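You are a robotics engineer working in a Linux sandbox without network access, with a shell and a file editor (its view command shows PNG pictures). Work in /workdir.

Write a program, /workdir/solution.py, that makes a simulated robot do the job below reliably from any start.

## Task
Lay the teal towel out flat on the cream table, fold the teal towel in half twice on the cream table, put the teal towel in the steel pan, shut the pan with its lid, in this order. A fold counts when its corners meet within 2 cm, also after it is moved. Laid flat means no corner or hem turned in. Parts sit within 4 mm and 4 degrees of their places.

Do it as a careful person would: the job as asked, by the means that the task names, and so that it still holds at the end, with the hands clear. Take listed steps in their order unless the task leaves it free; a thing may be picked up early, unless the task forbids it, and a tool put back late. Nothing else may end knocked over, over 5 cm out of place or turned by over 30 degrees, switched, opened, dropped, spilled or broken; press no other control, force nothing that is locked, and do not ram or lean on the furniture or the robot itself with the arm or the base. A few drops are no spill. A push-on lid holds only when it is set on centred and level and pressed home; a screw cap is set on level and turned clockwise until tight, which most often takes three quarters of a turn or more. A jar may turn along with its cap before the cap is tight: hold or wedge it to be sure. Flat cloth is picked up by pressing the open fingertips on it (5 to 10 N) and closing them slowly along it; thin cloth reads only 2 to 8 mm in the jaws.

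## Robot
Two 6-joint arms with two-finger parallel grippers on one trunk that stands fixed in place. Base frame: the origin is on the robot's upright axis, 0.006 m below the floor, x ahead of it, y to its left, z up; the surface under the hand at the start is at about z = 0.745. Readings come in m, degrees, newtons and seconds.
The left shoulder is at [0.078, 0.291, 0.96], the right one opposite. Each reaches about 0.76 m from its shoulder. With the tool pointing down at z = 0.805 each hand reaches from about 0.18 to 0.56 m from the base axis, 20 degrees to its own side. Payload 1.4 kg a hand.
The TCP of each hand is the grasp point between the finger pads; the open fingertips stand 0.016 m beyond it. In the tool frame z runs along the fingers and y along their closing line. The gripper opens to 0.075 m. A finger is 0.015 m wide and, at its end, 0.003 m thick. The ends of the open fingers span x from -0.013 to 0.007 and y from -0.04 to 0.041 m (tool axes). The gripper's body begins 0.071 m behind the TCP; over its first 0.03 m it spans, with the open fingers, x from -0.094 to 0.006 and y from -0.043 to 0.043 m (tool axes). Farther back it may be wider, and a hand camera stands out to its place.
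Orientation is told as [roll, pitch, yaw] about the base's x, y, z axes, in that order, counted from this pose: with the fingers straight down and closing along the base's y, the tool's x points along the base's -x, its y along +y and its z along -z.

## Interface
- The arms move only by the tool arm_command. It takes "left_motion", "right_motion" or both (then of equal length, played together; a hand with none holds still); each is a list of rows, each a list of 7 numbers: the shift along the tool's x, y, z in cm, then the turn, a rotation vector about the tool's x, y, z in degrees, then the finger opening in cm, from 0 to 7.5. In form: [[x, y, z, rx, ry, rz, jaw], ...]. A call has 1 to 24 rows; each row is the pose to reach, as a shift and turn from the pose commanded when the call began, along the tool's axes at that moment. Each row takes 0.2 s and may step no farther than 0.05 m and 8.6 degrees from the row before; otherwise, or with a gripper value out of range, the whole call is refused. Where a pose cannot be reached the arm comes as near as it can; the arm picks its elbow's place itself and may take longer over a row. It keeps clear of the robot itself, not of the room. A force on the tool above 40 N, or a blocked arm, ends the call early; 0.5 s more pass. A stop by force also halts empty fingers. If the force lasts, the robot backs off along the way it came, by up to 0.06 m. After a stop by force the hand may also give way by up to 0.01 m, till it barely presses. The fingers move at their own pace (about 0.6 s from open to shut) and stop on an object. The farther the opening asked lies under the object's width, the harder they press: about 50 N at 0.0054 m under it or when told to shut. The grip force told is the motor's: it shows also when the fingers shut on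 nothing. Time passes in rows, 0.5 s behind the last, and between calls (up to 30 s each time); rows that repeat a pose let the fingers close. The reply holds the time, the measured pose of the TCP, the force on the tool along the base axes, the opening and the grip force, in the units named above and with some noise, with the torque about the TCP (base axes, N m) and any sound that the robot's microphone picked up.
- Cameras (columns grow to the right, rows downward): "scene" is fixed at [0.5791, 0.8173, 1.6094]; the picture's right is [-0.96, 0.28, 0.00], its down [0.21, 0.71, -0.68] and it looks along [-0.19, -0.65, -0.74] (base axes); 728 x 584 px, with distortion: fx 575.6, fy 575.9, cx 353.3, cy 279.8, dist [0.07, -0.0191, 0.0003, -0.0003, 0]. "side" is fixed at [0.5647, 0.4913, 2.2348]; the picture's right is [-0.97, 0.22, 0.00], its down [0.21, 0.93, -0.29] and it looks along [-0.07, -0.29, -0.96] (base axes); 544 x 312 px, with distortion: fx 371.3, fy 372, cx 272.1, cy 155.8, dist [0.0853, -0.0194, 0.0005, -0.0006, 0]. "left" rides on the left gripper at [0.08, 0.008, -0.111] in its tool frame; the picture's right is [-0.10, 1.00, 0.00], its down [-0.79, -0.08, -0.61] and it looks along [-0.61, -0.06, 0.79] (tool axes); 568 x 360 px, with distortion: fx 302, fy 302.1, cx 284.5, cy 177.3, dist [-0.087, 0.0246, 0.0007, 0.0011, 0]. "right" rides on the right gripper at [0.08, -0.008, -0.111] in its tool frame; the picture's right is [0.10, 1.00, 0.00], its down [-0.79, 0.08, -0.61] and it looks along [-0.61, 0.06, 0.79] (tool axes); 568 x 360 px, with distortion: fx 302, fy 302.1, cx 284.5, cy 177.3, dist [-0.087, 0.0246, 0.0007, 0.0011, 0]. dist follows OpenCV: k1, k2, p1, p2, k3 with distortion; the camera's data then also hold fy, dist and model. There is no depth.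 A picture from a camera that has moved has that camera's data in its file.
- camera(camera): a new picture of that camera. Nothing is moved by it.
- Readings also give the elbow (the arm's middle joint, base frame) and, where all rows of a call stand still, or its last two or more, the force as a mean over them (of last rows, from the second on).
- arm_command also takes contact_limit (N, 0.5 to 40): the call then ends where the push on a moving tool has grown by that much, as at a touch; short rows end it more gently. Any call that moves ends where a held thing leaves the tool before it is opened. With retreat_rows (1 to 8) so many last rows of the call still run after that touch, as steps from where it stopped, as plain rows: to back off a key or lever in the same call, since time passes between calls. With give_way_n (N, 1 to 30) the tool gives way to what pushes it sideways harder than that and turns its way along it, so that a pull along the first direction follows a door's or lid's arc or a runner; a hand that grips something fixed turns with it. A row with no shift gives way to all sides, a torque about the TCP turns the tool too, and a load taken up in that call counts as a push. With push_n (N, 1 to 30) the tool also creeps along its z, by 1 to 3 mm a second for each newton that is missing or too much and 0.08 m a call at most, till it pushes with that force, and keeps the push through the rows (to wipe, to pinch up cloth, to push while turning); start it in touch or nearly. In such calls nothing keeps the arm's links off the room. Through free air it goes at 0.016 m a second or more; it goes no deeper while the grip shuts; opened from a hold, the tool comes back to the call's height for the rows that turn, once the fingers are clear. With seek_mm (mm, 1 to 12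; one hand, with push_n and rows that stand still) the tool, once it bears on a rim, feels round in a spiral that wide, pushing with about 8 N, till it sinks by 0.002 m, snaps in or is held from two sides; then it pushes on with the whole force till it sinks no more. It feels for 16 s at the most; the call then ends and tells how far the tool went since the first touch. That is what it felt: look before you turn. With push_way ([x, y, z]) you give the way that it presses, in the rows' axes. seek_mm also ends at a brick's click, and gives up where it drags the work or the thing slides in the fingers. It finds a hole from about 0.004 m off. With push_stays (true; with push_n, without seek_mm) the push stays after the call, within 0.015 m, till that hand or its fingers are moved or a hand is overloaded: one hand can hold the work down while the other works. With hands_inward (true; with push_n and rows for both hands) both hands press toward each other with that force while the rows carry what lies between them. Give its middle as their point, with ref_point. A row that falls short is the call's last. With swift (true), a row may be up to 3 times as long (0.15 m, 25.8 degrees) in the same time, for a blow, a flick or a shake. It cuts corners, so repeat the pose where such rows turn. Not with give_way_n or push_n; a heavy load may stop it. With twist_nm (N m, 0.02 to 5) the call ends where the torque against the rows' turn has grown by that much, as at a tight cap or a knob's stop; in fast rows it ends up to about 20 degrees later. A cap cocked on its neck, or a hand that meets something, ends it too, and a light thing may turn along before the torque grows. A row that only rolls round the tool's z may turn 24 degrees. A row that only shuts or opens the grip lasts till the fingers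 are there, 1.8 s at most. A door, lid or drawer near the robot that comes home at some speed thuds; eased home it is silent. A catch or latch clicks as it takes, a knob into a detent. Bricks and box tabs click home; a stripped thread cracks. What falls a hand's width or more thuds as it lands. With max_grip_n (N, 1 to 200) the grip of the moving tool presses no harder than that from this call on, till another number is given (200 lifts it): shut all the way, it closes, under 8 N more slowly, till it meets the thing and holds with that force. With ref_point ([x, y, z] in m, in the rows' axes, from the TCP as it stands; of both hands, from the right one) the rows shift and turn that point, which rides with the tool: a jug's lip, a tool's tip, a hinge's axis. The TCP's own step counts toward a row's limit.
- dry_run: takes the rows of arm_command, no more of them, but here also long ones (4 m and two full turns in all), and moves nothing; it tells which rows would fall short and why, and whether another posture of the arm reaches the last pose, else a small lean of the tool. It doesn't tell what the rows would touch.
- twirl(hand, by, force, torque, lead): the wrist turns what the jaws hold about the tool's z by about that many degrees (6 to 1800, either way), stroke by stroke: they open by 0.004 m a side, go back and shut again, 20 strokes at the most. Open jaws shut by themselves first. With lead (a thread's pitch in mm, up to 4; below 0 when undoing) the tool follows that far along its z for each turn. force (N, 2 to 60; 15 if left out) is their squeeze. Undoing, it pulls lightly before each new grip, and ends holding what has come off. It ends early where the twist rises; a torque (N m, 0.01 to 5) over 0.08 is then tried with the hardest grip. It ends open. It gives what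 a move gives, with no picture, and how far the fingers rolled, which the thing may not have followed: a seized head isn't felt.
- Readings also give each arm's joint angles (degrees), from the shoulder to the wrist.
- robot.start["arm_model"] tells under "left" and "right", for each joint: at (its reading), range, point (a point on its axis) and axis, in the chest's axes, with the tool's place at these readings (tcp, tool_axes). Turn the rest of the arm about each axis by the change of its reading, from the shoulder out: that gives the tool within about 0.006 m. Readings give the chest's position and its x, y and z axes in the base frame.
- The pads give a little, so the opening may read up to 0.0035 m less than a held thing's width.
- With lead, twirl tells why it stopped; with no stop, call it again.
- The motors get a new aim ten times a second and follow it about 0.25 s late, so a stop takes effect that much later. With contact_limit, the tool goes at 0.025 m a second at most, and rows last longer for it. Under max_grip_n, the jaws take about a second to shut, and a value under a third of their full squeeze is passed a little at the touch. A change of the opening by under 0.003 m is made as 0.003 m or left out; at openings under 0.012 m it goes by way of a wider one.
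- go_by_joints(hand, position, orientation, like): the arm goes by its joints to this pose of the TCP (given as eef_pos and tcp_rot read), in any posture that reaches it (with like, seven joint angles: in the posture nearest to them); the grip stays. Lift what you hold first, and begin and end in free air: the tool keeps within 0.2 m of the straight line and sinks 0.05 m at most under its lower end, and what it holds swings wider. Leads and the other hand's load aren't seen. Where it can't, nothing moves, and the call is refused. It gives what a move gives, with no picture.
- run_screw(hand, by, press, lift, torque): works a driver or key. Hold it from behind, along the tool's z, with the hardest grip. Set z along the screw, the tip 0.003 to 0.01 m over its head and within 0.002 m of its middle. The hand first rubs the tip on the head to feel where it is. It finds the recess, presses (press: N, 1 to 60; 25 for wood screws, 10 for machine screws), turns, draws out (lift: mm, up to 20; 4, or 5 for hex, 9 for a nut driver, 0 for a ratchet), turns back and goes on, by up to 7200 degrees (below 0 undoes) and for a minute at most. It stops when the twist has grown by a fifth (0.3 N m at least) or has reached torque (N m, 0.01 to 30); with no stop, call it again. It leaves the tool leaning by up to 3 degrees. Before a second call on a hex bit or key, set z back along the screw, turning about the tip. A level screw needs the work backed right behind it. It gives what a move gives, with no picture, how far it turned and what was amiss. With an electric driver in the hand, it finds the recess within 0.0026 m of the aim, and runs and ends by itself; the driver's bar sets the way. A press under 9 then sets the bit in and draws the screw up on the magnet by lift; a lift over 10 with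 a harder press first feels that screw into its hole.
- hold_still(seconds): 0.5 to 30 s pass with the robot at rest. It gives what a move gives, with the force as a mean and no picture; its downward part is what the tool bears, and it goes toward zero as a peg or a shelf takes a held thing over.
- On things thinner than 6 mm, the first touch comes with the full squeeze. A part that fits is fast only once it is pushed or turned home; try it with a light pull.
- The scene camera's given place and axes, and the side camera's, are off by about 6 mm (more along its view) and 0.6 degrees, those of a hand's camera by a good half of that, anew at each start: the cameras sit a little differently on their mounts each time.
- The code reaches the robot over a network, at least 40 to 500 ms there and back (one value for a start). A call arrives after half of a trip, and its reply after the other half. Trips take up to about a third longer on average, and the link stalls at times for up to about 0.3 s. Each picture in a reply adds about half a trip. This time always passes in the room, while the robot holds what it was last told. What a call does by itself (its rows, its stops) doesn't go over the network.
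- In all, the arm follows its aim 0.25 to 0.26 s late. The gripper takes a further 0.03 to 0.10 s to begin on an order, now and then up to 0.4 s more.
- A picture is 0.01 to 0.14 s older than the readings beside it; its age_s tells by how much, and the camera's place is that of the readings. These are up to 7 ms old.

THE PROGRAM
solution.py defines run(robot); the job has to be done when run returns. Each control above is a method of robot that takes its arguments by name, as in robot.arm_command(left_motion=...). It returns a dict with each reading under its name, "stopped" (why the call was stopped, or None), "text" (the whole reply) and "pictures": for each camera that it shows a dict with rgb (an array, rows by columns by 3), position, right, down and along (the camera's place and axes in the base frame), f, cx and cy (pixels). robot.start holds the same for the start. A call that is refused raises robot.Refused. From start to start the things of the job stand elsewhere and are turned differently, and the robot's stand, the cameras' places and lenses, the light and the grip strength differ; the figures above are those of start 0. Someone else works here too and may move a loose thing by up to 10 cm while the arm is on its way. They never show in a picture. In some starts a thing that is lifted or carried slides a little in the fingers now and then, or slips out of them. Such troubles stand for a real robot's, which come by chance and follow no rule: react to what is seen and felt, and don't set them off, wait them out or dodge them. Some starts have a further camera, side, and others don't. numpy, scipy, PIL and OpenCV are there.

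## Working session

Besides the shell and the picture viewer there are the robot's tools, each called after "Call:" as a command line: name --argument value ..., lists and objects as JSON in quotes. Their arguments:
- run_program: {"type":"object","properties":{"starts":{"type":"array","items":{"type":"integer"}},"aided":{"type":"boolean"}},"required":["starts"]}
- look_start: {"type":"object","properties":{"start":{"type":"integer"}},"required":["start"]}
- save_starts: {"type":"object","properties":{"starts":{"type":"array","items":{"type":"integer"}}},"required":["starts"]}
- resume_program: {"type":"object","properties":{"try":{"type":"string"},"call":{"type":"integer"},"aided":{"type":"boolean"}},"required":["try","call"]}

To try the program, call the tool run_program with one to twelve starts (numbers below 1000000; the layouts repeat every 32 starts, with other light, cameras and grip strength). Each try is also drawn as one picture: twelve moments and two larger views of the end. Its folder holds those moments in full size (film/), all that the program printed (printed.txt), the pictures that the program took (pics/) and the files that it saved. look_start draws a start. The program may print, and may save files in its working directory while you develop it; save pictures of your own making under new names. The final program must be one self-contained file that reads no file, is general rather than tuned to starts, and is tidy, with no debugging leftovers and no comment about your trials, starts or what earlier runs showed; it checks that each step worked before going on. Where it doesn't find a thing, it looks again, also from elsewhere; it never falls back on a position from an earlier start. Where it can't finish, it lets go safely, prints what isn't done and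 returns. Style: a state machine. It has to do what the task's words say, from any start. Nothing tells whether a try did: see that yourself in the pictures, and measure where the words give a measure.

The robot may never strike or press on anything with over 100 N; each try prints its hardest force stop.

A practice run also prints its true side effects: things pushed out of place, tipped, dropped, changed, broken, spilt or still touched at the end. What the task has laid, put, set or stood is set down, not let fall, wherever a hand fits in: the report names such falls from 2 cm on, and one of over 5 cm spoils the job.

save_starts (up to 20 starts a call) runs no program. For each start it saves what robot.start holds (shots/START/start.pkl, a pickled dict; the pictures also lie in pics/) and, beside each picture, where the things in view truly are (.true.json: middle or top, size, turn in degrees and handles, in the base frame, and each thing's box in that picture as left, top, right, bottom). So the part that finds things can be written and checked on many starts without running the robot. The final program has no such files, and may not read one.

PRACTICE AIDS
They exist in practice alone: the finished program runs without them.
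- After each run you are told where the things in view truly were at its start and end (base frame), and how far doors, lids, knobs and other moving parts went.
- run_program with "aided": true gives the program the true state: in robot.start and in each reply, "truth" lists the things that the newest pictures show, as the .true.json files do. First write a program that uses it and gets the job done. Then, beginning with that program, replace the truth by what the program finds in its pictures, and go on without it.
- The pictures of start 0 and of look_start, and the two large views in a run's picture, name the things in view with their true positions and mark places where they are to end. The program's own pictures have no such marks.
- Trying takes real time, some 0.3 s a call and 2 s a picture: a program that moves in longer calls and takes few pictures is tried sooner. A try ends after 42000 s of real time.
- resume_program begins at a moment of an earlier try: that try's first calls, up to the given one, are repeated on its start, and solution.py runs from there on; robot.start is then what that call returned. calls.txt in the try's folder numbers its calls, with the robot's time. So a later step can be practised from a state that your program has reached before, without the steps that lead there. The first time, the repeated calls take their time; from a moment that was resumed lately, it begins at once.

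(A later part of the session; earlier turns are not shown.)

```bash
cd /workdir && cat src/80_job.py
```

```text
# ---------------------------------------------------------------- the job

class State(Enum):
    CALIBRATE = auto()
    CLEAR_SITE = auto()
    INSPECT = auto()
    GRAB = auto()
    TAKE_TAIL = auto()
    HAND_OVER = auto()
    STRETCH = auto()
    TAKE_FLAP = auto()
    TAKE_HEM = auto()
    LAY_OUT = auto()
    SMOOTH = auto()
    FOLD_ONCE = auto()
    FOLD_AGAIN = auto()
    STOW = auto()
    CHECK_PAN = auto()
    FETCH_LID = auto()
    SHUT_PAN = auto()
    CHECK_LID = auto()
    FREE_LID = auto()
    RECOVER = auto()
    GIVE_UP = auto()
    DONE = auto()


class Job:
    """The state machine. Each state is the method of its name, which gives the next state."""

    MOST_VISITS = 40
    LEAST_HANG, DIAGONAL_HANG = 0.27, 0.445

    def __init__(self, robot):
        self.body = Body(robot)
        self.scene = Scene(self.body)
        self.hands = Hands(self.body, self.scene)
        self.lid = Lid(self.body, self.scene, self.hands)
        self.state = State.CALIBRATE
        self.visits = Counter()
        self.failures = []        # the states that have failed, in their order
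        self.site = None          # where the towel is worked on
        self.shape = None         # the towel as it was last inspected
        self.folds = 0            # how many folds it should have
        self.holder = None        # the hand that has held it longer
        self.hang = 0.0           # how far it hung from that hand
        self.tails = 0            # how many lowest corners were taken since it was picked up
        self.hem = 1              # which of its long sides is held: 1 the far one, -1 the near one
        self.corner = None        # where the corners of the lower layers lay at the second fold
        self.missed = []          # where the towel was last tried to be picked up
        self.smoothed = self.stowed = False

    def run(self):
        while self.state is not State.DONE:
            self.visits[self.state] += 1
            if self.visits[self.state] > self.MOST_VISITS:
                self.state = State.GIVE_UP
            try:
                self.state = getattr(self, self.state.name.lower())()
            except StepFailed as failure:
                print(f"{self.state.name}: {failure}")
                self.failures.append(self.state)
                self.state = State.RECOVER

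    # ---- helpers

    def both(self, *steps, aside=0.0):
        """Ways for both hands from steps of (x on the site, height, span between the hands)."""
        return {hand: self.site.to_base([[x, aside + SIDE[hand] * span / 2, height] for x, height, span in steps])
                for hand in HANDS}

    def pointing(self, degrees):
        """Yaws that make held corners point outward, by that angle from straight ahead."""
        return {hand: self.site.yaw + SIDE[hand] * degrees * DEG + self.hands.corner_yaw[hand] for hand in HANDS}

    def outline(self, pictures, height, whole=False):
        return Outline(pictures, self.scene.table_z + height, self.site.p, 0.65, whole)

    def hanging_length(self, hand):
        """How far the towel hangs down from a hand, as the other hand sees it; the scene camera adds depth."""
        body, tip, other = self.body, self.body.tip(hand), OTHER[hand]
        body.travel({other: np.r_[bearing(tip - SHOULDER[other]), WATCHING]}, JAW_OPEN)
        body.wait(1.0)
        pictures, grid = [body.look(name) for name in ("scene", other)], plan_grid(tip, 0, 0.12, 0.008)
        depth = (grid - tip[:2]) @ unit((tip - pictures[1].camera.p)[:2])
        for drop in np.arange(0.52, 0.15, -0.005):
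            afar, close = (sample(p.towel, p.project(at_height(grid, tip[2] - drop))) > 0 for p in pictures)
            if np.sum(close & (afar & (depth < 0.06) | (np.abs(depth + 0.03) < 0.01))) >= 4:
                dbg("hang", mm(drop), mm(tip - true_corners()[true_corners()[:, 2].argmin()]))
                return max(drop, self.LEAST_HANG)
        return self.LEAST_HANG

    # ---- states: getting ready

    def calibrate(self):
        self.scene.calibrate()
        return State.CLEAR_SITE

    def clear_site(self):
        """Choose where to work, and move the lid aside if it is in the way."""
        scene = self.scene
        picture = scene.overview((scene.places["lid"].p + scene.places["pan"].p) / 2)
        self.site = choose_site(scene.table, scene.places["pan"])
        move = self.lid.plan_parking(self.site, self.outline([picture], 0.025, whole=True))
        if move is None:
            return State.INSPECT
        self.lid.shift(move)
        return State.CLEAR_SITE

    def inspect(self):
        """See how the towel lies, and decide from that what comes next."""
        scene, site = self.scene, self.site
        pictures = [scene.overview(site.p)]
        if self.folds < 2:
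            pictures += [scene.view(hand, site.to_base([-0.03, SIDE[hand] * 0.14, 0]), 0.4) for hand in HANDS]
        else:
            pictures += [scene.view("right", self.corner, 0.3)]
        self.shape = shape = Shape(scene.survey(pictures, CLOTH / 2 * 2 ** self.folds, site.p), site.yaw)
        dbg_shape(shape)
        self.folds = next((folds for folds in range(self.folds, 0, -1) if shape.is_neat(folds)), 0)
        if self.folds:
            return State.FOLD_AGAIN if self.folds == 1 else State.STOW
        if length(choose_site(scene.table, scene.places["pan"]).p - site.p) > 0.025:
            return State.CLEAR_SITE
        if abs(shape.yaw - site.yaw) < 20 * DEG:
            if not self.smoothed and shape.outline.area > 0.112 and min(shape.widths) < 0.285:
                return State.SMOOTH
            if shape.is_neat(0):
                return State.FOLD_ONCE
        return State.TAKE_HEM if abs(shape.yaw - site.yaw) < 45 * DEG and shape.open_hem() else State.GRAB

    # ---- states: spreading the towel

    def grab(self):
        """Pinch the heap where it sticks out and a hand gets at it easily; failing that, anywhere."""
        outline, hands = self.shape.outline, self.hands
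        tips = [outline.tip(heading(angle)) for angle in np.arange(0, 360, 30) * DEG]
        inner = [(spot, None) for spot in outline.cells[::len(outline.cells) // 40 + 1] if outline.angle_at(spot, 0.025) > 6]

        def cost(option):
            hand, (spot, out) = option
            crowding = max(0.0, 0.06 - abs(outside(self.scene.places["pan"], OUTER_HALF, spot)))
            overhang = max(0.0, outside(self.scene.table, TABLE_HALF, spot) + 0.02)
            return (0.1 * outline.angle_at(spot) + (out is None) + abs(length(spot - SHOULDER[hand][:2]) - 0.36)
                    + 5 * (crowding + overhang + max(0.0, 0.26 - spot[0]))
                    + 0.6 * sum(length(spot - tried) < 0.05 for tried in self.missed))

        for hand, (spot, out) in sorted(itertools.product(HANDS, tips + inner), key=cost):
            if hands.gets_at(hand, spot if out is None else spot - 0.04 * out):
                self.missed.append(spot)
                self.body.travel({OTHER[hand]: rest_posture(OTHER[hand], 10 * DEG)})
                if out is None:
                    hands.pinch_spot(hand, spot)
                else:
                    hands.pinch_tip(hand, spot, out)
                self.holder, self.tails, self.missed = hand, 0, []
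                return State.TAKE_TAIL
        raise StepFailed("the towel is out of reach")

    def take_tail(self):
        """Let the towel hang, trail its lowest corner out on the table, and pinch that with the other hand."""
        body, hands, site, hand, other = self.body, self.hands, self.site, self.holder, OTHER[self.holder]
        side, shoulder = SIDE[hand], SHOULDER[hand][:2]
        homeward = np.clip(-side * site.p[1] - 0.03, 0, 0.12)
        start, end = site.to_base([[-0.04, side * (y + homeward), 0] for y in (-0.17, 0.2)])[:, :2]
        start = shoulder + (start - shoulder) * min(1.0, 0.6 / length(start - shoulder))
        way, middle = unit(end - start), 0.65 * start + 0.35 * end
        hands.carry({hand: [body.tip(hand) + UP * 0.05] + [at_height(middle, site.p[2] + z) for z in (0.36, 0.57)]},
                    0.5, self.pointing(135))
        self.hang = self.hanging_length(hand)
        body.travel({other: rest_posture(other, 15 * DEG)})
        travel = np.linspace(0, length(end - start), 4)
        heights = np.sqrt(np.maximum((self.hang + np.array([0.04, -0.03, -0.035, -0.035])) ** 2 - travel ** 2, 0.12 ** 2))
        path = np.column_stack([start + travel[:, None] * way, site.p[2] + heights])
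        hands.carry({hand: np.vstack([path, at_height(end, site.p[2] + min(heights[-1], 0.19))])}, 0.6)

        def tail():
            return self.outline([self.scene.view(other, start + 0.08 * way, 0.33)], CLOTH, whole=True).tip(-way)

        self.tails += 1
        if self.hang > self.DIAGONAL_HANG or self.tails > 1:
            tip, out = tail()
            if length(tip - end) > 0.27:
                hands.pinch_lone_tip(other, tip, out)
                return State.STRETCH
        hands.carry({hand: [at_height(end + 0.02 * way, site.p[2] + 0.035)]})
        hands.let_go({hand: UP * 0.12})
        body.travel({hand: rest_posture(hand, 15 * DEG)}, JAW_OPEN)
        hands.pinch_lone_tip(other, *tail())
        self.holder = other
        return State.TAKE_TAIL

    def hand_over(self):
        """Go on with the corner just taken, and give up the older grip."""
        old, new = self.holder, OTHER[self.holder]
        side = SIDE[old]
        self.hands.carry({new: self.site.to_base([[-0.04, -side * 0.05, 0.36]]),
                          old: self.site.to_base([[-0.04, side * 0.15, 0.36 - 0.4 * self.hang]])}, yaws=self.pointing(135))
        self.hands.let_go({old: self.site.axes @ [0, side * 0.09, 0.03]})
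        self.body.travel({old: rest_posture(old, 10 * DEG)}, JAW_OPEN)
        self.holder = new
        return State.TAKE_TAIL

    def stretch(self):
        """Pull the towel taut between the hands: the span tells whether they hold opposite corners."""
        self.hands.carry(self.both((-0.06, 0.28, 0.3), (-0.11, 0.3, 0.36)), yaws=self.pointing(110))
        span = self.hands.tighten(0.55)
        dbg("span", span)
        if span > 0.465:
            return State.TAKE_FLAP
        return State.HAND_OVER if self.tails < 5 else State.RECOVER

    def take_flap(self):
        """Lay the towel down along its diagonal, and move one hand to the corner of the half that lies on top."""
        body, site = self.body, self.site
        span = length(body.tip("left") - body.tip("right"))
        self.hands.carry(self.both((-0.13, 0.25, span), (-0.03, 0.18, span), (0.14, 0.04, span)))
        pictures = [body.look(name) for name in HANDS + ("scene",)]
        outline, ends = self.outline(pictures, CLOTH), {hand: body.tip(hand)[:2] for hand in HANDS}
        along = unit(ends["left"] - ends["right"])
        outs = {hand: unit(leftward(along) + SIDE[hand] * 0.25 * along) for hand in HANDS}
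        tips = {hand: sum(ends.values()) / 2 + 0.185 * leftward(along) + SIDE[hand] * 0.097 * along for hand in HANDS}
        for hand in HANDS:
            with suppress(StepFailed):
                corner = outline.corner(outs[hand], tips[hand], 0.08)
                if np.all(length(outline.cut_off - corner) > 0.012):
                    tips[hand] = corner

        def contrast(hand):
            way = unit(ends[OTHER[hand]] - SIDE[hand] * 0.03 * along - tips[hand])
            return sum(hem_contrast(p, site.p[2] + 1.5 * CLOTH, tips[hand] + 0.14 * way, tips[hand] + 0.24 * way) for p in pictures)

        hand = max(HANDS, key=contrast)
        dbg("contrast", np.array([contrast(h) for h in HANDS], float))
        self.hands.let_go({hand: site.axes @ [0, SIDE[hand] * 0.03, 0.1]})
        self.hands.pinch_tip(hand, tips[hand], outs[hand])
        self.hem = -1
        return State.LAY_OUT

    def take_hem(self):
        """Pinch both corners of a long side that lies open."""
        self.hem = self.shape.open_hem()
        for hand in HANDS:
            out = unit(self.hem * self.shape.across + SIDE[hand] * self.shape.along)
            self.hands.pinch_tip(hand, self.shape.corners[self.hem, SIDE[hand]], out)
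        return State.LAY_OUT

    def lay_out(self):
        """Let the towel hang from a long side, draw it out over the table, and smooth the held corners."""
        hands, hem = self.hands, self.hem
        hands.carry(self.both((0, 0.2, 0.31), (0.03 - 0.14 * hem, 0.34, 0.33)), 0.6, self.pointing(90 - 45 * hem))
        span = hands.tighten(0.47)
        dbg("span", span)
        if not 0.33 < span < 0.43:
            raise StepFailed("the hands don't hold a long side")
        steps = ((-0.19, 0.29), (-0.08, 0.24), (0, 0.185), (0.085, 0.1), (0.15, 0.02))
        hands.carry(self.both(*[(0.035 + x * hem, height, span) for x, height in steps]), 0.5)
        hands.put_down({hand: (self.site.axes @ [hem * 0.03, SIDE[hand] * 0.025, 0])[:2] for hand in HANDS})
        self.smoothed = False
        return State.INSPECT

    def smooth(self):
        """Draw the corners of one long side outward, which takes the last ridges out."""
        shape = self.shape
        side = 1 if self.site.from_base(at_height(shape.centre, 0))[0] < 0.01 else -1
        self.hands.smooth({hand: shape.corners[side, SIDE[hand]] - 0.022 * (side * shape.across + SIDE[hand] * shape.along) for hand in HANDS},
                          {hand: 0.035 * side * shape.across + 0.012 * SIDE[hand] * shape.along for hand in HANDS})
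        self.smoothed = True
        return State.INSPECT

    # ---- states: folding

    def fold_once(self):
        """Lift the towel by the middles of its short sides, so that it hangs doubled, and draw it down on the table."""
        body, hands, corners = self.body, self.hands, self.shape.corners
        for hand in HANDS:
            hands.pinch_middle(hand, corners[-1, SIDE[hand]], corners[1, SIDE[hand]])
        span = length(body.tip("left") - body.tip("right"))
        room = {name: outside(place, OUTER_HALF, border(self.site.p, self.site.yaw, TOWEL_HALF)).min()
                for name, place in self.scene.places.items()}
        aside = -max(0.0, min(0.065 - room["lid"], room["pan"] - 0.012))
        hands.carry(self.both((0.02, 0.12, span), (0.07, 0.2, span), aside=aside), 0.5,
                    {hand: self.site.yaw - SIDE[hand] * np.pi / 2 for hand in HANDS})
        span = hands.tighten(0.46)
        steps = ((0.11, 0.14), (0.04, 0.115), (-0.03, 0.08), (-0.1, 0.04), (-0.15, 0.012))
        hands.carry(self.both(*[(x, height, span) for x, height in steps], aside=aside), 0.4)
        hands.let_go({hand: self.site.axes @ [0, SIDE[hand] * 0.01, 0.1] for hand in HANDS})
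        self.folds = 1
        return State.INSPECT

    def plan_second_fold(self, out):
        """The left hand's grip, and how far it has to drag the towel for both hands to work at its right end."""
        z, inward = self.scene.table_z, leftward(out)
        left_end, right_end = (self.shape.corners[1, j] + inward * EndGrip.FROM_CORNER for j in (1, -1))
        for lean in np.array([0, 5, -5, 10, 15, 20, 25, 30]) * DEG:
            grip, next_grip = EndGrip("left", lean), EndGrip("right", lean)
            drags = [drag for drag in np.arange(0, 0.36, 0.01)
                     if self.hands.fits("left", tip_pose(at_height(right_end + out * drag, z + 0.02), grip.axes(bearing(out), -20)), 0.045)
                     and all(self.hands.fits("right", pose, JAW_OPEN) for pose in next_grip.closing(right_end + out * drag, -out, z))]
            if len(drags) > 2 and all(self.hands.fits("left", pose, JAW_OPEN) for pose in grip.closing(left_end, out, z)):
                return grip, np.mean(drags)
        raise StepFailed("the towel lies out of reach for the second fold")

    def fold_again(self):
        """Lay the left end of the doubled towel on its right end."""
        body, hands, corners = self.body, self.hands, self.shape.corners
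        out = unit(corners[1, 1] - corners[1, -1])
        inward, angle = leftward(out), bearing(out)
        grip, drag = self.plan_second_fold(out)

        def right_corner(near):
            return self.outline([body.look("right")], 1.5 * CLOTH).corner(-out - inward, near, 0.1)

        self.scene.view("right", corners[1, -1] + 0.03 * out, 0.3)
        corner, edge = hands.take_end(grip, corners[1, 1], out, 2)
        before = right_corner(corners[1, -1])
        start = body.tip("left")[:2]
        taut = (start + out * 0.04, 0.02, angle, grip.TILT)
        hands.carry_end(grip, [(start, 0.025, angle, grip.TILT), taut], 0.5)
        depth = (edge + right_corner(before) - before - body.tip("left")[:2]) @ out
        top = (corners[1, -1] + inward * grip.FROM_CORNER + out * (drag + 0.3), 0.21, angle, 0)
        hands.carry_end(grip, [taut, (0.7 * taut[0] + 0.3 * top[0], 0.11, angle, 15), top], 0.5)
        target = corners[1, -1] + out * drag
        target = self.outline([self.scene.view("right", target, 0.3)], 1.5 * CLOTH).corner(-out - inward, target, 0.12)
        dbg("fold2", round(grip.lean / DEG), drag, "depth", mm(depth), "aside", mm((start - corner) @ inward), "open", body.opening("left"))
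        body.travel({"right": rest_posture("right", 10 * DEG)})
        goal = target + inward * ((start - corner) @ inward) + out * (np.clip(depth, 0.01, 0.04) - 0.008)
        hands.carry_end(grip, [top] + [(goal + out * way, height, angle, tilt) for way, height, tilt in
                                       ((0.128, 0.14, -8), (0.048, 0.07, -16), (0.013, 0.035, -20), (0, 0.02, -20))], 0.4)
        body.move({"left": [(body.aimed_pose("left").shifted(at_height(-0.02 * out, 0)), 0.045), (None, 0.045)]}, 0.25)
        hands.carry_end(grip, [(goal - out * way, height, angle, tilt) for way, height, tilt in
                               ((0.02, 0.02, -20), (0.05, 0.024, -8), (0.05, 0.11, 0))], 0.3)
        self.folds, self.corner = 2, target
        return State.INSPECT

    # ---- states: the pan

    def plan_stowing(self, out, pan):
        """The right hand's grip, and the last step of its way into the pan."""
        hands, z = self.hands, self.scene.table_z
        edge = self.shape.corners[1, -1] - leftward(out) * EndGrip.FROM_CORNER
        square = bearing(pan.p - SHOULDER["right"]) - np.pi / 2
        options = itertools.product(range(-20, 36, 5), (20, 15, 25, 10, 30, 0), (0.016, 0.026, 0.036), (0.07, 0.056),
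                                    [square + wrap(pan.yaw + quarter - square) for quarter in (-np.pi / 2, np.pi / 2)])
        for lean, tilt, height, way, angle in sorted(options, key=lambda o: (
                abs(o[0]) + 0.7 * abs(o[1] - 20) + 1000 * o[2] - 200 * o[3] + abs(o[4] - square))):
            grip = EndGrip("right", lean * DEG)
            spot = pan.p[:2] + way * heading(angle) + (TOWEL_HALF[0] / 2 - grip.FROM_CORNER) * leftward(heading(angle))
            if (hands.fits("right", tip_pose(at_height(spot, z + height), grip.axes(angle, tilt)), 0.04)
                    and all(hands.fits("right", pose, JAW_OPEN) for pose in grip.closing(edge, out, z))):
                return grip, (spot, height, angle, tilt)
        raise StepFailed("the hand finds no way from the towel into the pan")

    def stow(self):
        """Carry the folded towel by its open end, and lay it down along the pan."""
        body, hands, out = self.body, self.hands, -self.shape.along
        body.travel({"left": rest_posture("left", 30 * DEG)})
        pan = self.scene.find("pan")
        grip, (spot, height, angle, tilt) = self.plan_stowing(out, pan)
        dbg("stow", grip, spot, height, angle / DEG, tilt)
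        hands.take_end(grip, self.shape.corners[1, -1], out, 4)
        dbg_end("up", bearing(out))
        start, first, way = body.tip("right")[:2], bearing(out), heading(angle)
        middle = spot - way * ((spot - pan.p[:2]) @ way)
        over = (middle - 0.05 * way, 0.28, angle, 0)
        hands.carry_end(grip, [(start, 0.025, first, grip.TILT), (start - 0.01 * out, 0.12, first, 22),
                               (start, 0.27, first, 12), over], 0.5)
        if self.scene.has_moved("pan"):
            raise StepFailed("the pan has been moved")
        dbg_end("hang", angle)
        hands.carry_end(grip, [over, (middle - 0.125 * way, 0.2, angle, 0), (middle - 0.065 * way, 0.15, angle, 0),
                               (spot - 0.055 * way, 0.08, angle, tilt / 2), (spot, height, angle, tilt)], 0.5)
        pose = body.aimed_pose("right")
        body.move({"right": [(pose.shifted(at_height(along * way, up)), 0.04) for along, up in
                             ((-0.008, 0.007), (-0.008, 0.007), (0.012, 0.01), (0.04, 0.06))]}, 0.25)
        hands.carry({"right": [body.tip("right") + UP * 0.08]})
        dbg_end("laid", angle)
        return State.CHECK_PAN

    def check_pan(self):
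        """All of the towel has to lie inside the pan, still folded."""
        pan = self.scene.find("pan")
        picture = self.scene.view("right", pan.p, 0.4)
        for wall in SOLIDS["pan"]:
            picture.hide_hull(pan.to_base(box_corners(wall + [[-0.003], [0.003]])))
        picture.towel &= ~picture.hidden
        outline = self.outline([picture], 3 * CLOTH)
        shape = Shape(outline, pan.yaw)
        dbg_shape(shape)
        self.stowed = outside(pan, OUTER_HALF, outline.cells).max() < 0 and 0.024 < outline.area < 0.038
        if self.stowed:
            return State.FETCH_LID
        self.folds = 0
        return State.INSPECT

    def fetch_lid(self):
        """Bring the lid to where one hand can take it to the pan with ease."""
        self.scene.find("lid")
        direct = self.lid.plan_to_pan()
        if direct and (direct.cost < 0.8 or direct.hand == self.scene.nearer_hand(direct.goal.p)):
            return State.SHUT_PAN
        self.lid.shift(self.lid.plan_relay())
        return State.FETCH_LID

    def shut_pan(self):
        self.body.travel({"left": rest_posture("left", 30 * DEG)})
        self.scene.find("pan")
        move = self.lid.plan_to_pan()
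        if move is None:
            return State.FETCH_LID
        self.lid.shut(move)
        return State.CHECK_LID

    def check_lid(self):
        """The lid was felt to sink home; see that it has stayed there, and take the hands clear."""
        knob = self.lid.knob_over_pan()
        dbg_final()
        if knob is None or length((knob - self.scene.places["pan"].p)[:2]) > 0.025:
            return State.FREE_LID
        for hand in HANDS:
            self.body.draw_in(hand)
        return State.DONE

    def free_lid(self):
        """If the lid has come to lie on the pan without being seated, take it back to the table."""
        knob = self.lid.knob_over_pan()
        if knob is not None:
            pan = self.scene.places["pan"].p
            self.lid.take_off(knob, pan + 0.39 * unit(at_height([0.4, 0.1] - pan[:2], 0)))
        return State.FETCH_LID

    # ---- states: when something went wrong

    def recover(self):
        """Put down what is held, draw the arms in, and go on from what has been done so far."""
        self.free_hands()
        if self.scene.table is None:
            return State.CALIBRATE
        if self.stowed:
            return State.FREE_LID
        if len(self.failures) > 2 and len(set(self.failures[-3:])) == 1:
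            self.folds = 0
        return State.CLEAR_SITE if self.folds == 0 else State.INSPECT

    def give_up(self):
        self.free_hands()
        steps = ("lay the towel out flat and fold it", "fold it again", "put it in the pan", "shut the pan")
        print("Not done: " + "; ".join(steps[self.folds + self.stowed:]))
        return State.DONE

    def free_hands(self):
        """First the empty hands, so that they are out of the way of the others."""
        body = self.body
        holding = [hand for hand in HANDS if body.holds(hand)]
        self.withdraw([hand for hand in HANDS if hand not in holding])
        with suppress(StepFailed):
            if holding and body.opening(holding[0]) > Lid.KNOB_WIDTHS[0]:
                self.lid.put_back(holding[0])
            elif holding:
                self.put_back(holding)
        self.withdraw(holding)

    def withdraw(self, hands):
        for hand in hands:
            with suppress(StepFailed):
                self.hands.let_go({hand: UP * max(0.01, self.scene.table_z + 0.16 - self.body.tip(hand)[2])})
        for hand in hands:
            self.body.draw_in(hand)

    def put_back(self, holding):
        """Lay the towel down on the site."""
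        ways = self.both(*(((0, 0.45, -0.2), (0, 0.03, 0.26)) if len(holding) == 1 else
                           ((-0.02, 0.3, 0.24), (0.02, 0.03, 0.24))))
        self.hands.carry({hand: np.vstack([self.body.tip(hand) + UP * 0.05, ways[hand]]) for hand in holding}, 0.5)


def run(robot):
    Job(robot).run()
```

```bash
cd /workdir && cat src/60_world.py src/20_camera.py
```

```text
# ---------------------------------------------------------------- what is known of the table

class Scene:
    """The table, the lid and the pan, and the looks that keep their places up to date."""

    SURE, LIKELY = 0.7, 0.5

    def __init__(self, body):
        self.body = body
        self.table_z = 0.74
        self.places = {}
        self.table = None

    def clear_view(self, points):
        """Draw the arms in so that the scene camera sees these points."""
        camera = self.body.lenses["scene"].told.p
        goals = {}
        for hand in HANDS:
            def cost(swing):
                balls = arm_balls(hand, rest_posture(hand, swing))
                gaps = segment_distance(balls[:, None, :3], points[None], camera) - balls[:, 3:]
                return np.mean(gaps.min(axis=0) < 0.02) + 0.03 * abs(swing - 15 * DEG)

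            goals[hand] = rest_posture(hand, min(np.arange(-30, 121, 15) * DEG, key=cost))
        self.body.travel(goals, JAW_OPEN)

    def viewpoints(self, hand, target, distances):
        """Free postures from which the hand's camera has the target between the open fingertips."""
        mount = self.body.calibration.mount(hand)
        sight = unit(np.array([0.008, 0, FINGERTIP]) - mount.p)
        found = []
        for yaw, ahead, aside, distance in itertools.product(np.arange(-140, 141, 20), (-24, -12, 0, 12, 24),
                                                             (-24, -12, 0, 12, 24), distances):
            axes = turn([aside * DEG, -ahead * DEG, 0]) @ tool_axes(yaw * DEG)
            pose = Pose(target - axes @ (mount.p + distance * sight), axes)
            if pose.p[2] > self.table_z + 0.13 and pose.p[0] < 0.62 and self.body.reaches(hand, pose, 7 * DEG):
                found.append(posture_for(hand, pose))
        return found

    def view(self, hand, target, distance):
        """A picture of a place on the table, from as steeply above it as the hand gets."""
        body, target = self.body, at_height(target, self.table_z)
        options = [q for q in self.viewpoints(hand, target, (distance, 1.25 * distance))
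                   if arms_gap({hand: q, OTHER[hand]: body.posture(OTHER[hand])}) > 0.05]

        def cost(posture):
            sight = (forward(hand, posture)[0] @ body.calibration.mount(hand)).p - target
            return length(unit(sight)[:2]) + length(sight) + 0.12 * length(posture - body.posture(hand))

        if options:
            body.travel({hand: min(options, key=cost)}, JAW_OPEN)
        return body.look(hand)

    def gap_to_things(self, pose, jaw, names=("lid", "pan")):
        """How far a hand at this pose is from the lid and from the pan."""
        balls = np.vstack([HAND_BALLS[:2] + [0, side * jaw / 2, 0, -0.004] for side in (1, -1)] + [HAND_BALLS[2:]])
        return min(box_gap(self.places[name].from_base(pose.to_base(balls[:, :3])), balls[:, 3], box)
                   for name in names for box in SOLIDS[name])

    def floor(self, spot):
        """The height of what a towel lies on there."""
        return self.table_z + SOLIDS["lid"][0, 1, 2] * (outside(self.places["lid"], OUTER_HALF, spot) < 0)

    def tour(self, hand, targets):
        """Pictures of each target from postures as unlike as can be."""
        chosen = []
        away = rest_posture(OTHER[hand], 70 * DEG)
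        for target, count in targets:
            options = [q for q in self.viewpoints(hand, target, (0.36, 0.46, 0.6))
                       if arms_gap({hand: q, OTHER[hand]: away}) > 0.04]
            for _ in range(count if options else 0):
                chosen.append(max(options, key=lambda q: min([length((q - c) * [1, 1, 1, 1, 1.5, 1]) for c in chosen] + [2])
                                  - 3 * length(forward(hand, q)[0].p - target)))
        pictures = []
        while chosen:
            chosen.sort(key=lambda q: -np.abs(q - self.body.posture(hand)).max())
            self.body.travel({hand: chosen.pop(), OTHER[hand]: away}, JAW_OPEN)
            pictures.append(self.body.look(hand))
        return pictures

    def search(self):
        """Find the lid and the pan roughly, anywhere on the table."""
        area = at_height(plan_grid((0.42, 0), 0, 0.6, 0.1)[:, 3:10].reshape(-1, 2), self.table_z)
        self.clear_view(area)
        found = {}
        pictures = [self.body.look("scene")]
        for swing in (-35, 0, 35, 70, None):
            for picture, name in itertools.product(pictures, FRAMES):
                score, place = search_frame(picture, name, self.table_z,
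                                            avoid=found["lid"][1] if name == "pan" and "lid" in found else None)
                if score > found.get(name, (0.45,))[0]:
                    found[name] = (score, place)
            if swing is None or len(found) == 2 and min(score for score, _ in found.values()) > 0.55:
                break
            self.body.travel({hand: rest_posture(hand, swing * DEG) for hand in HANDS})
            pictures = [self.body.look(hand) for hand in HANDS]
        if len(found) < 2:
            raise StepFailed("the lid or the pan wasn't found")
        self.places = {name: place for name, (_, place) in found.items()}

    def calibrate(self):
        """Look at the lid and the pan with every camera, and fit one true frame to it all."""
        self.search()
        pictures = [self.body.look("scene")]
        for hand in HANDS:
            near, far = sorted((place.p for place in self.places.values()), key=lambda p: length(p - SHOULDER[hand]))
            pictures += self.tour(hand, [(far, 3), (near, 4)])
        self.fit_to(pictures)
        self.table = find_table(pictures, self.places)

    def fit_to(self, pictures):
        """First by the lid, which is hard to mistake, then by both things."""
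        fixes, misfits = [], []
        for names, doubt in ((["lid"], 8), (FRAMES, 4), (FRAMES, 1.5)):
            known = {fix.picture.name for fix in fixes} | {"scene"}
            for name in FRAMES:
                self.places[name], _ = refine_place(pictures[:1], name, self.places[name])
            fixes = [fix_camera(picture, name, self.places[name], doubt if picture.name in known else 8)
                     for picture in pictures for name in names
                     if picture.name == "scene" or length(picture.project(self.places[name].p) - picture.middle) < 150]
            fixes = [fix for fix in fixes if fix]
            if fixes:
                self.places, misfits = self.body.calibration.fit(fixes, self.places, pictures)
        self.table_z = self.places["lid"].p[2]
        agreeing = Counter(fix.picture.name for fix, misfit in zip(fixes, misfits) if misfit < 5)
        if min(agreeing[hand] for hand in HANDS) < 2:
            raise StepFailed("the cameras don't agree")

    def nearer_hand(self, point):
        return min(HANDS, key=lambda hand: length((point[:2] - SHOULDER[hand][:2])))

    def locate(self, name, pictures):
        """Bring a thing's place up to date; False if the pictures don't show it near its last place."""
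        known = self.places[name]
        place, share = refine_place(pictures, name, known)
        if share < self.SURE or length(place.p - known.p) > 0.01:
            for picture in pictures:
                _, rough = search_frame(picture, name, self.table_z, known.p, 0.36)
                if rough is not None:
                    place, share = max((place, share), refine_place(pictures, name, rough, (9, 5, 3)), key=lambda fit: fit[1])
        if share > self.LIKELY:
            self.places[name] = place
        return share > self.LIKELY

    def has_moved(self, name):
        """Whether the scene camera shows a thing at another place than its last."""
        known = self.places[name]
        self.locate(name, [self.body.look("scene")])
        if length(self.places[name].p - known.p) < 0.015 and abs(wrap(self.places[name].yaw - known.yaw, np.pi)) < 4 * DEG:
            self.places[name] = known
        return self.places[name] is not known

    def find(self, name):
        """Look at a thing from close by and, if it isn't there, search for it."""
        for distance in (0.4, 0.55, 0.45):
            centre = self.places[name].p
            if self.locate(name, [self.view(self.nearer_hand(centre), centre, distance)]):
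                return self.places[name]
            if distance > 0.5:
                self.search()
        raise StepFailed(f"the {name} wasn't found")

    def survey(self, pictures, height, centre):
        """The towel's outline, with further looks at the parts that these pictures don't show."""
        for _ in range(4):
            outline = Outline(pictures, self.table_z + height, centre, 0.65, whole=True)
            if len(outline.cut_off) < 12:
                break
            spot = outline.cut_off[length(outline.cut_off - outline.cells.mean(axis=0)).argmax()]
            pictures = pictures + [self.view(self.nearer_hand(spot), spot, 0.38)]
        return outline

    def overview(self, centre):
        """A picture of the table with the arms out of the way; things that were moved are found anew."""
        around = plan_grid(centre, 0, 0.28, 0.07).reshape(-1, 2)
        rims = [border(place.p, place.yaw, OUTER_HALF)[::5] for place in self.places.values()]
        self.clear_view(at_height(np.vstack([around] + rims), self.table_z))
        picture = self.body.look("scene")
        for name in FRAMES:
            if not self.locate(name, [picture]):
                centre = self.places[name].p
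                self.locate(name, [self.view(self.nearer_hand(centre), centre, 0.45)])
        for wall in SOLIDS["pan"]:
            picture.hide_hull(self.places["pan"].to_base(box_corners(wall)))
        return picture


# ---------------------------------------------------------------- pictures

class Picture:
    """A picture with its lens and the pose of its camera (axes: right, down, along)."""

    def __init__(self, name, data):
        self.name = name
        self.rgb = np.asarray(data["rgb"], np.uint8)
        self.focal = np.array([data["f"], data.get("fy", data["f"])], float)
        self.middle = np.array([data["cx"], data["cy"]], float)
        self.dist = np.asarray(data.get("dist", np.zeros(5)), float)
        axes = np.column_stack([data["right"], data["down"], data["along"]])
        self.told = Pose(np.asarray(data["position"], float), turn(turn_vector(axes)))
        self.camera = self.told
        self.posture = None
        self.hidden = np.zeros(self.rgb.shape[:2], np.uint8)

    def project(self, points, camera=None):
        local = (camera or self.camera).from_base(points)
        x, y = np.moveaxis(local[..., :2] / np.maximum(local[..., 2:], 1e-3), -1, 0)
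        k1, k2, p1, p2, k3 = self.dist
        r2 = np.minimum(x * x + y * y, 1.8)
        xy = np.clip(x * y, -1, 1)
        gain = 1 + r2 * (k1 + r2 * (k2 + r2 * k3))
        bent = np.stack([x * gain + 2 * p1 * xy + p2 * (r2 + 2 * np.minimum(x * x, 1.8)),
                         y * gain + 2 * p2 * xy + p1 * (r2 + 2 * np.minimum(y * y, 1.8))], axis=-1)
        return np.clip(bent * self.focal + self.middle, -2e4, 2e4)

    def hide_balls(self, balls):
        for ball, pixel, local in zip(balls, self.project(balls[:, :3]), self.camera.from_base(balls[:, :3])):
            if local[2] > 0.45 * length(local):
                radius = self.focal[0] * ball[3] * length(local) / local[2] ** 2
                cv2.circle(self.hidden, pixel.round().astype(int).tolist(), int(radius), 1, -1)

    def hide_hull(self, points):
        local = self.camera.from_base(points)
        ahead = points[local[:, 2] > 0.4 * length(local)]
        if len(ahead) > 2:
            cv2.fillConvexPoly(self.hidden, cv2.convexHull(self.project(ahead).round().astype(np.int32)), 1)

    def hide_fingers(self, tool, jaw):
        """Mask the fingers and the body of a hand."""
        for side in (1, -1):
            self.hide_hull(tool.to_base((FINGER + [0, jaw / 2, 0]) * [1, side, 1]))
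        self.hide_hull(tool.to_base(box_corners(PALM)))

    @cached_property
    def smooth(self):
        return cv2.GaussianBlur(self.rgb.astype(np.float32), (0, 0), 0.7)

    @cached_property
    def tealness(self):
        """How much more green and blue than red each pixel is, beyond the bright table's share."""
        red, green, blue = np.moveaxis(self.smooth + 6, 2, 0)
        ratio = np.log((green + blue) / 2 / red)
        bright = red >= 0.75 * np.percentile(red[::4, ::4], 96)
        return ratio - np.percentile(ratio[bright], 30)

    @cached_property
    def towel(self):
        """Mask of the teal pixels."""
        _, green, blue = np.moveaxis(self.smooth + 6, 2, 0)
        sure = ((self.tealness > 0.5) & (np.abs(np.log(green / blue)) < 0.32)).astype(np.uint8)
        sure = cv2.morphologyEx(sure, cv2.MORPH_OPEN, disc(1))
        grown = ndimage.binary_dilation(sure, iterations=40, mask=self.tealness > 0.4)
        grown = ndimage.binary_dilation(grown, iterations=4, mask=self.tealness > 0.29)
        return cv2.morphologyEx(grown.astype(np.uint8), cv2.MORPH_CLOSE, disc(2))

    @cached_property
    def grey(self):
        return np.log(self.smooth.mean(axis=2) + 8)

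    @cached_property
    def clear_grey(self):
        """Log brightness; not a number on the robot and on the towel."""
        return np.where(cv2.dilate(self.hidden | self.towel, disc(3)) > 0, np.float32(np.nan), self.grey)

    @cached_property
    def dark_lines(self):
        lines = cv2.morphologyEx(self.grey, cv2.MORPH_BLACKHAT, disc(9 if self.name in HANDS else 4))
        return np.where(np.isnan(self.clear_grey), np.float32(np.nan), lines)


def disc(radius):
    return cv2.getStructuringElement(cv2.MORPH_ELLIPSE, (2 * radius + 1,) * 2)


def sample(image, pixels, outside=0.0):
    pixels = np.asarray(pixels, np.float32)
    values = cv2.remap(np.asarray(image, np.float32), pixels.reshape(-1, pixels.shape[-2], 2), None,
                       cv2.INTER_LINEAR, borderValue=(outside,) * 3)
    return values.reshape(pixels.shape[:-1] + image.shape[2:])
```

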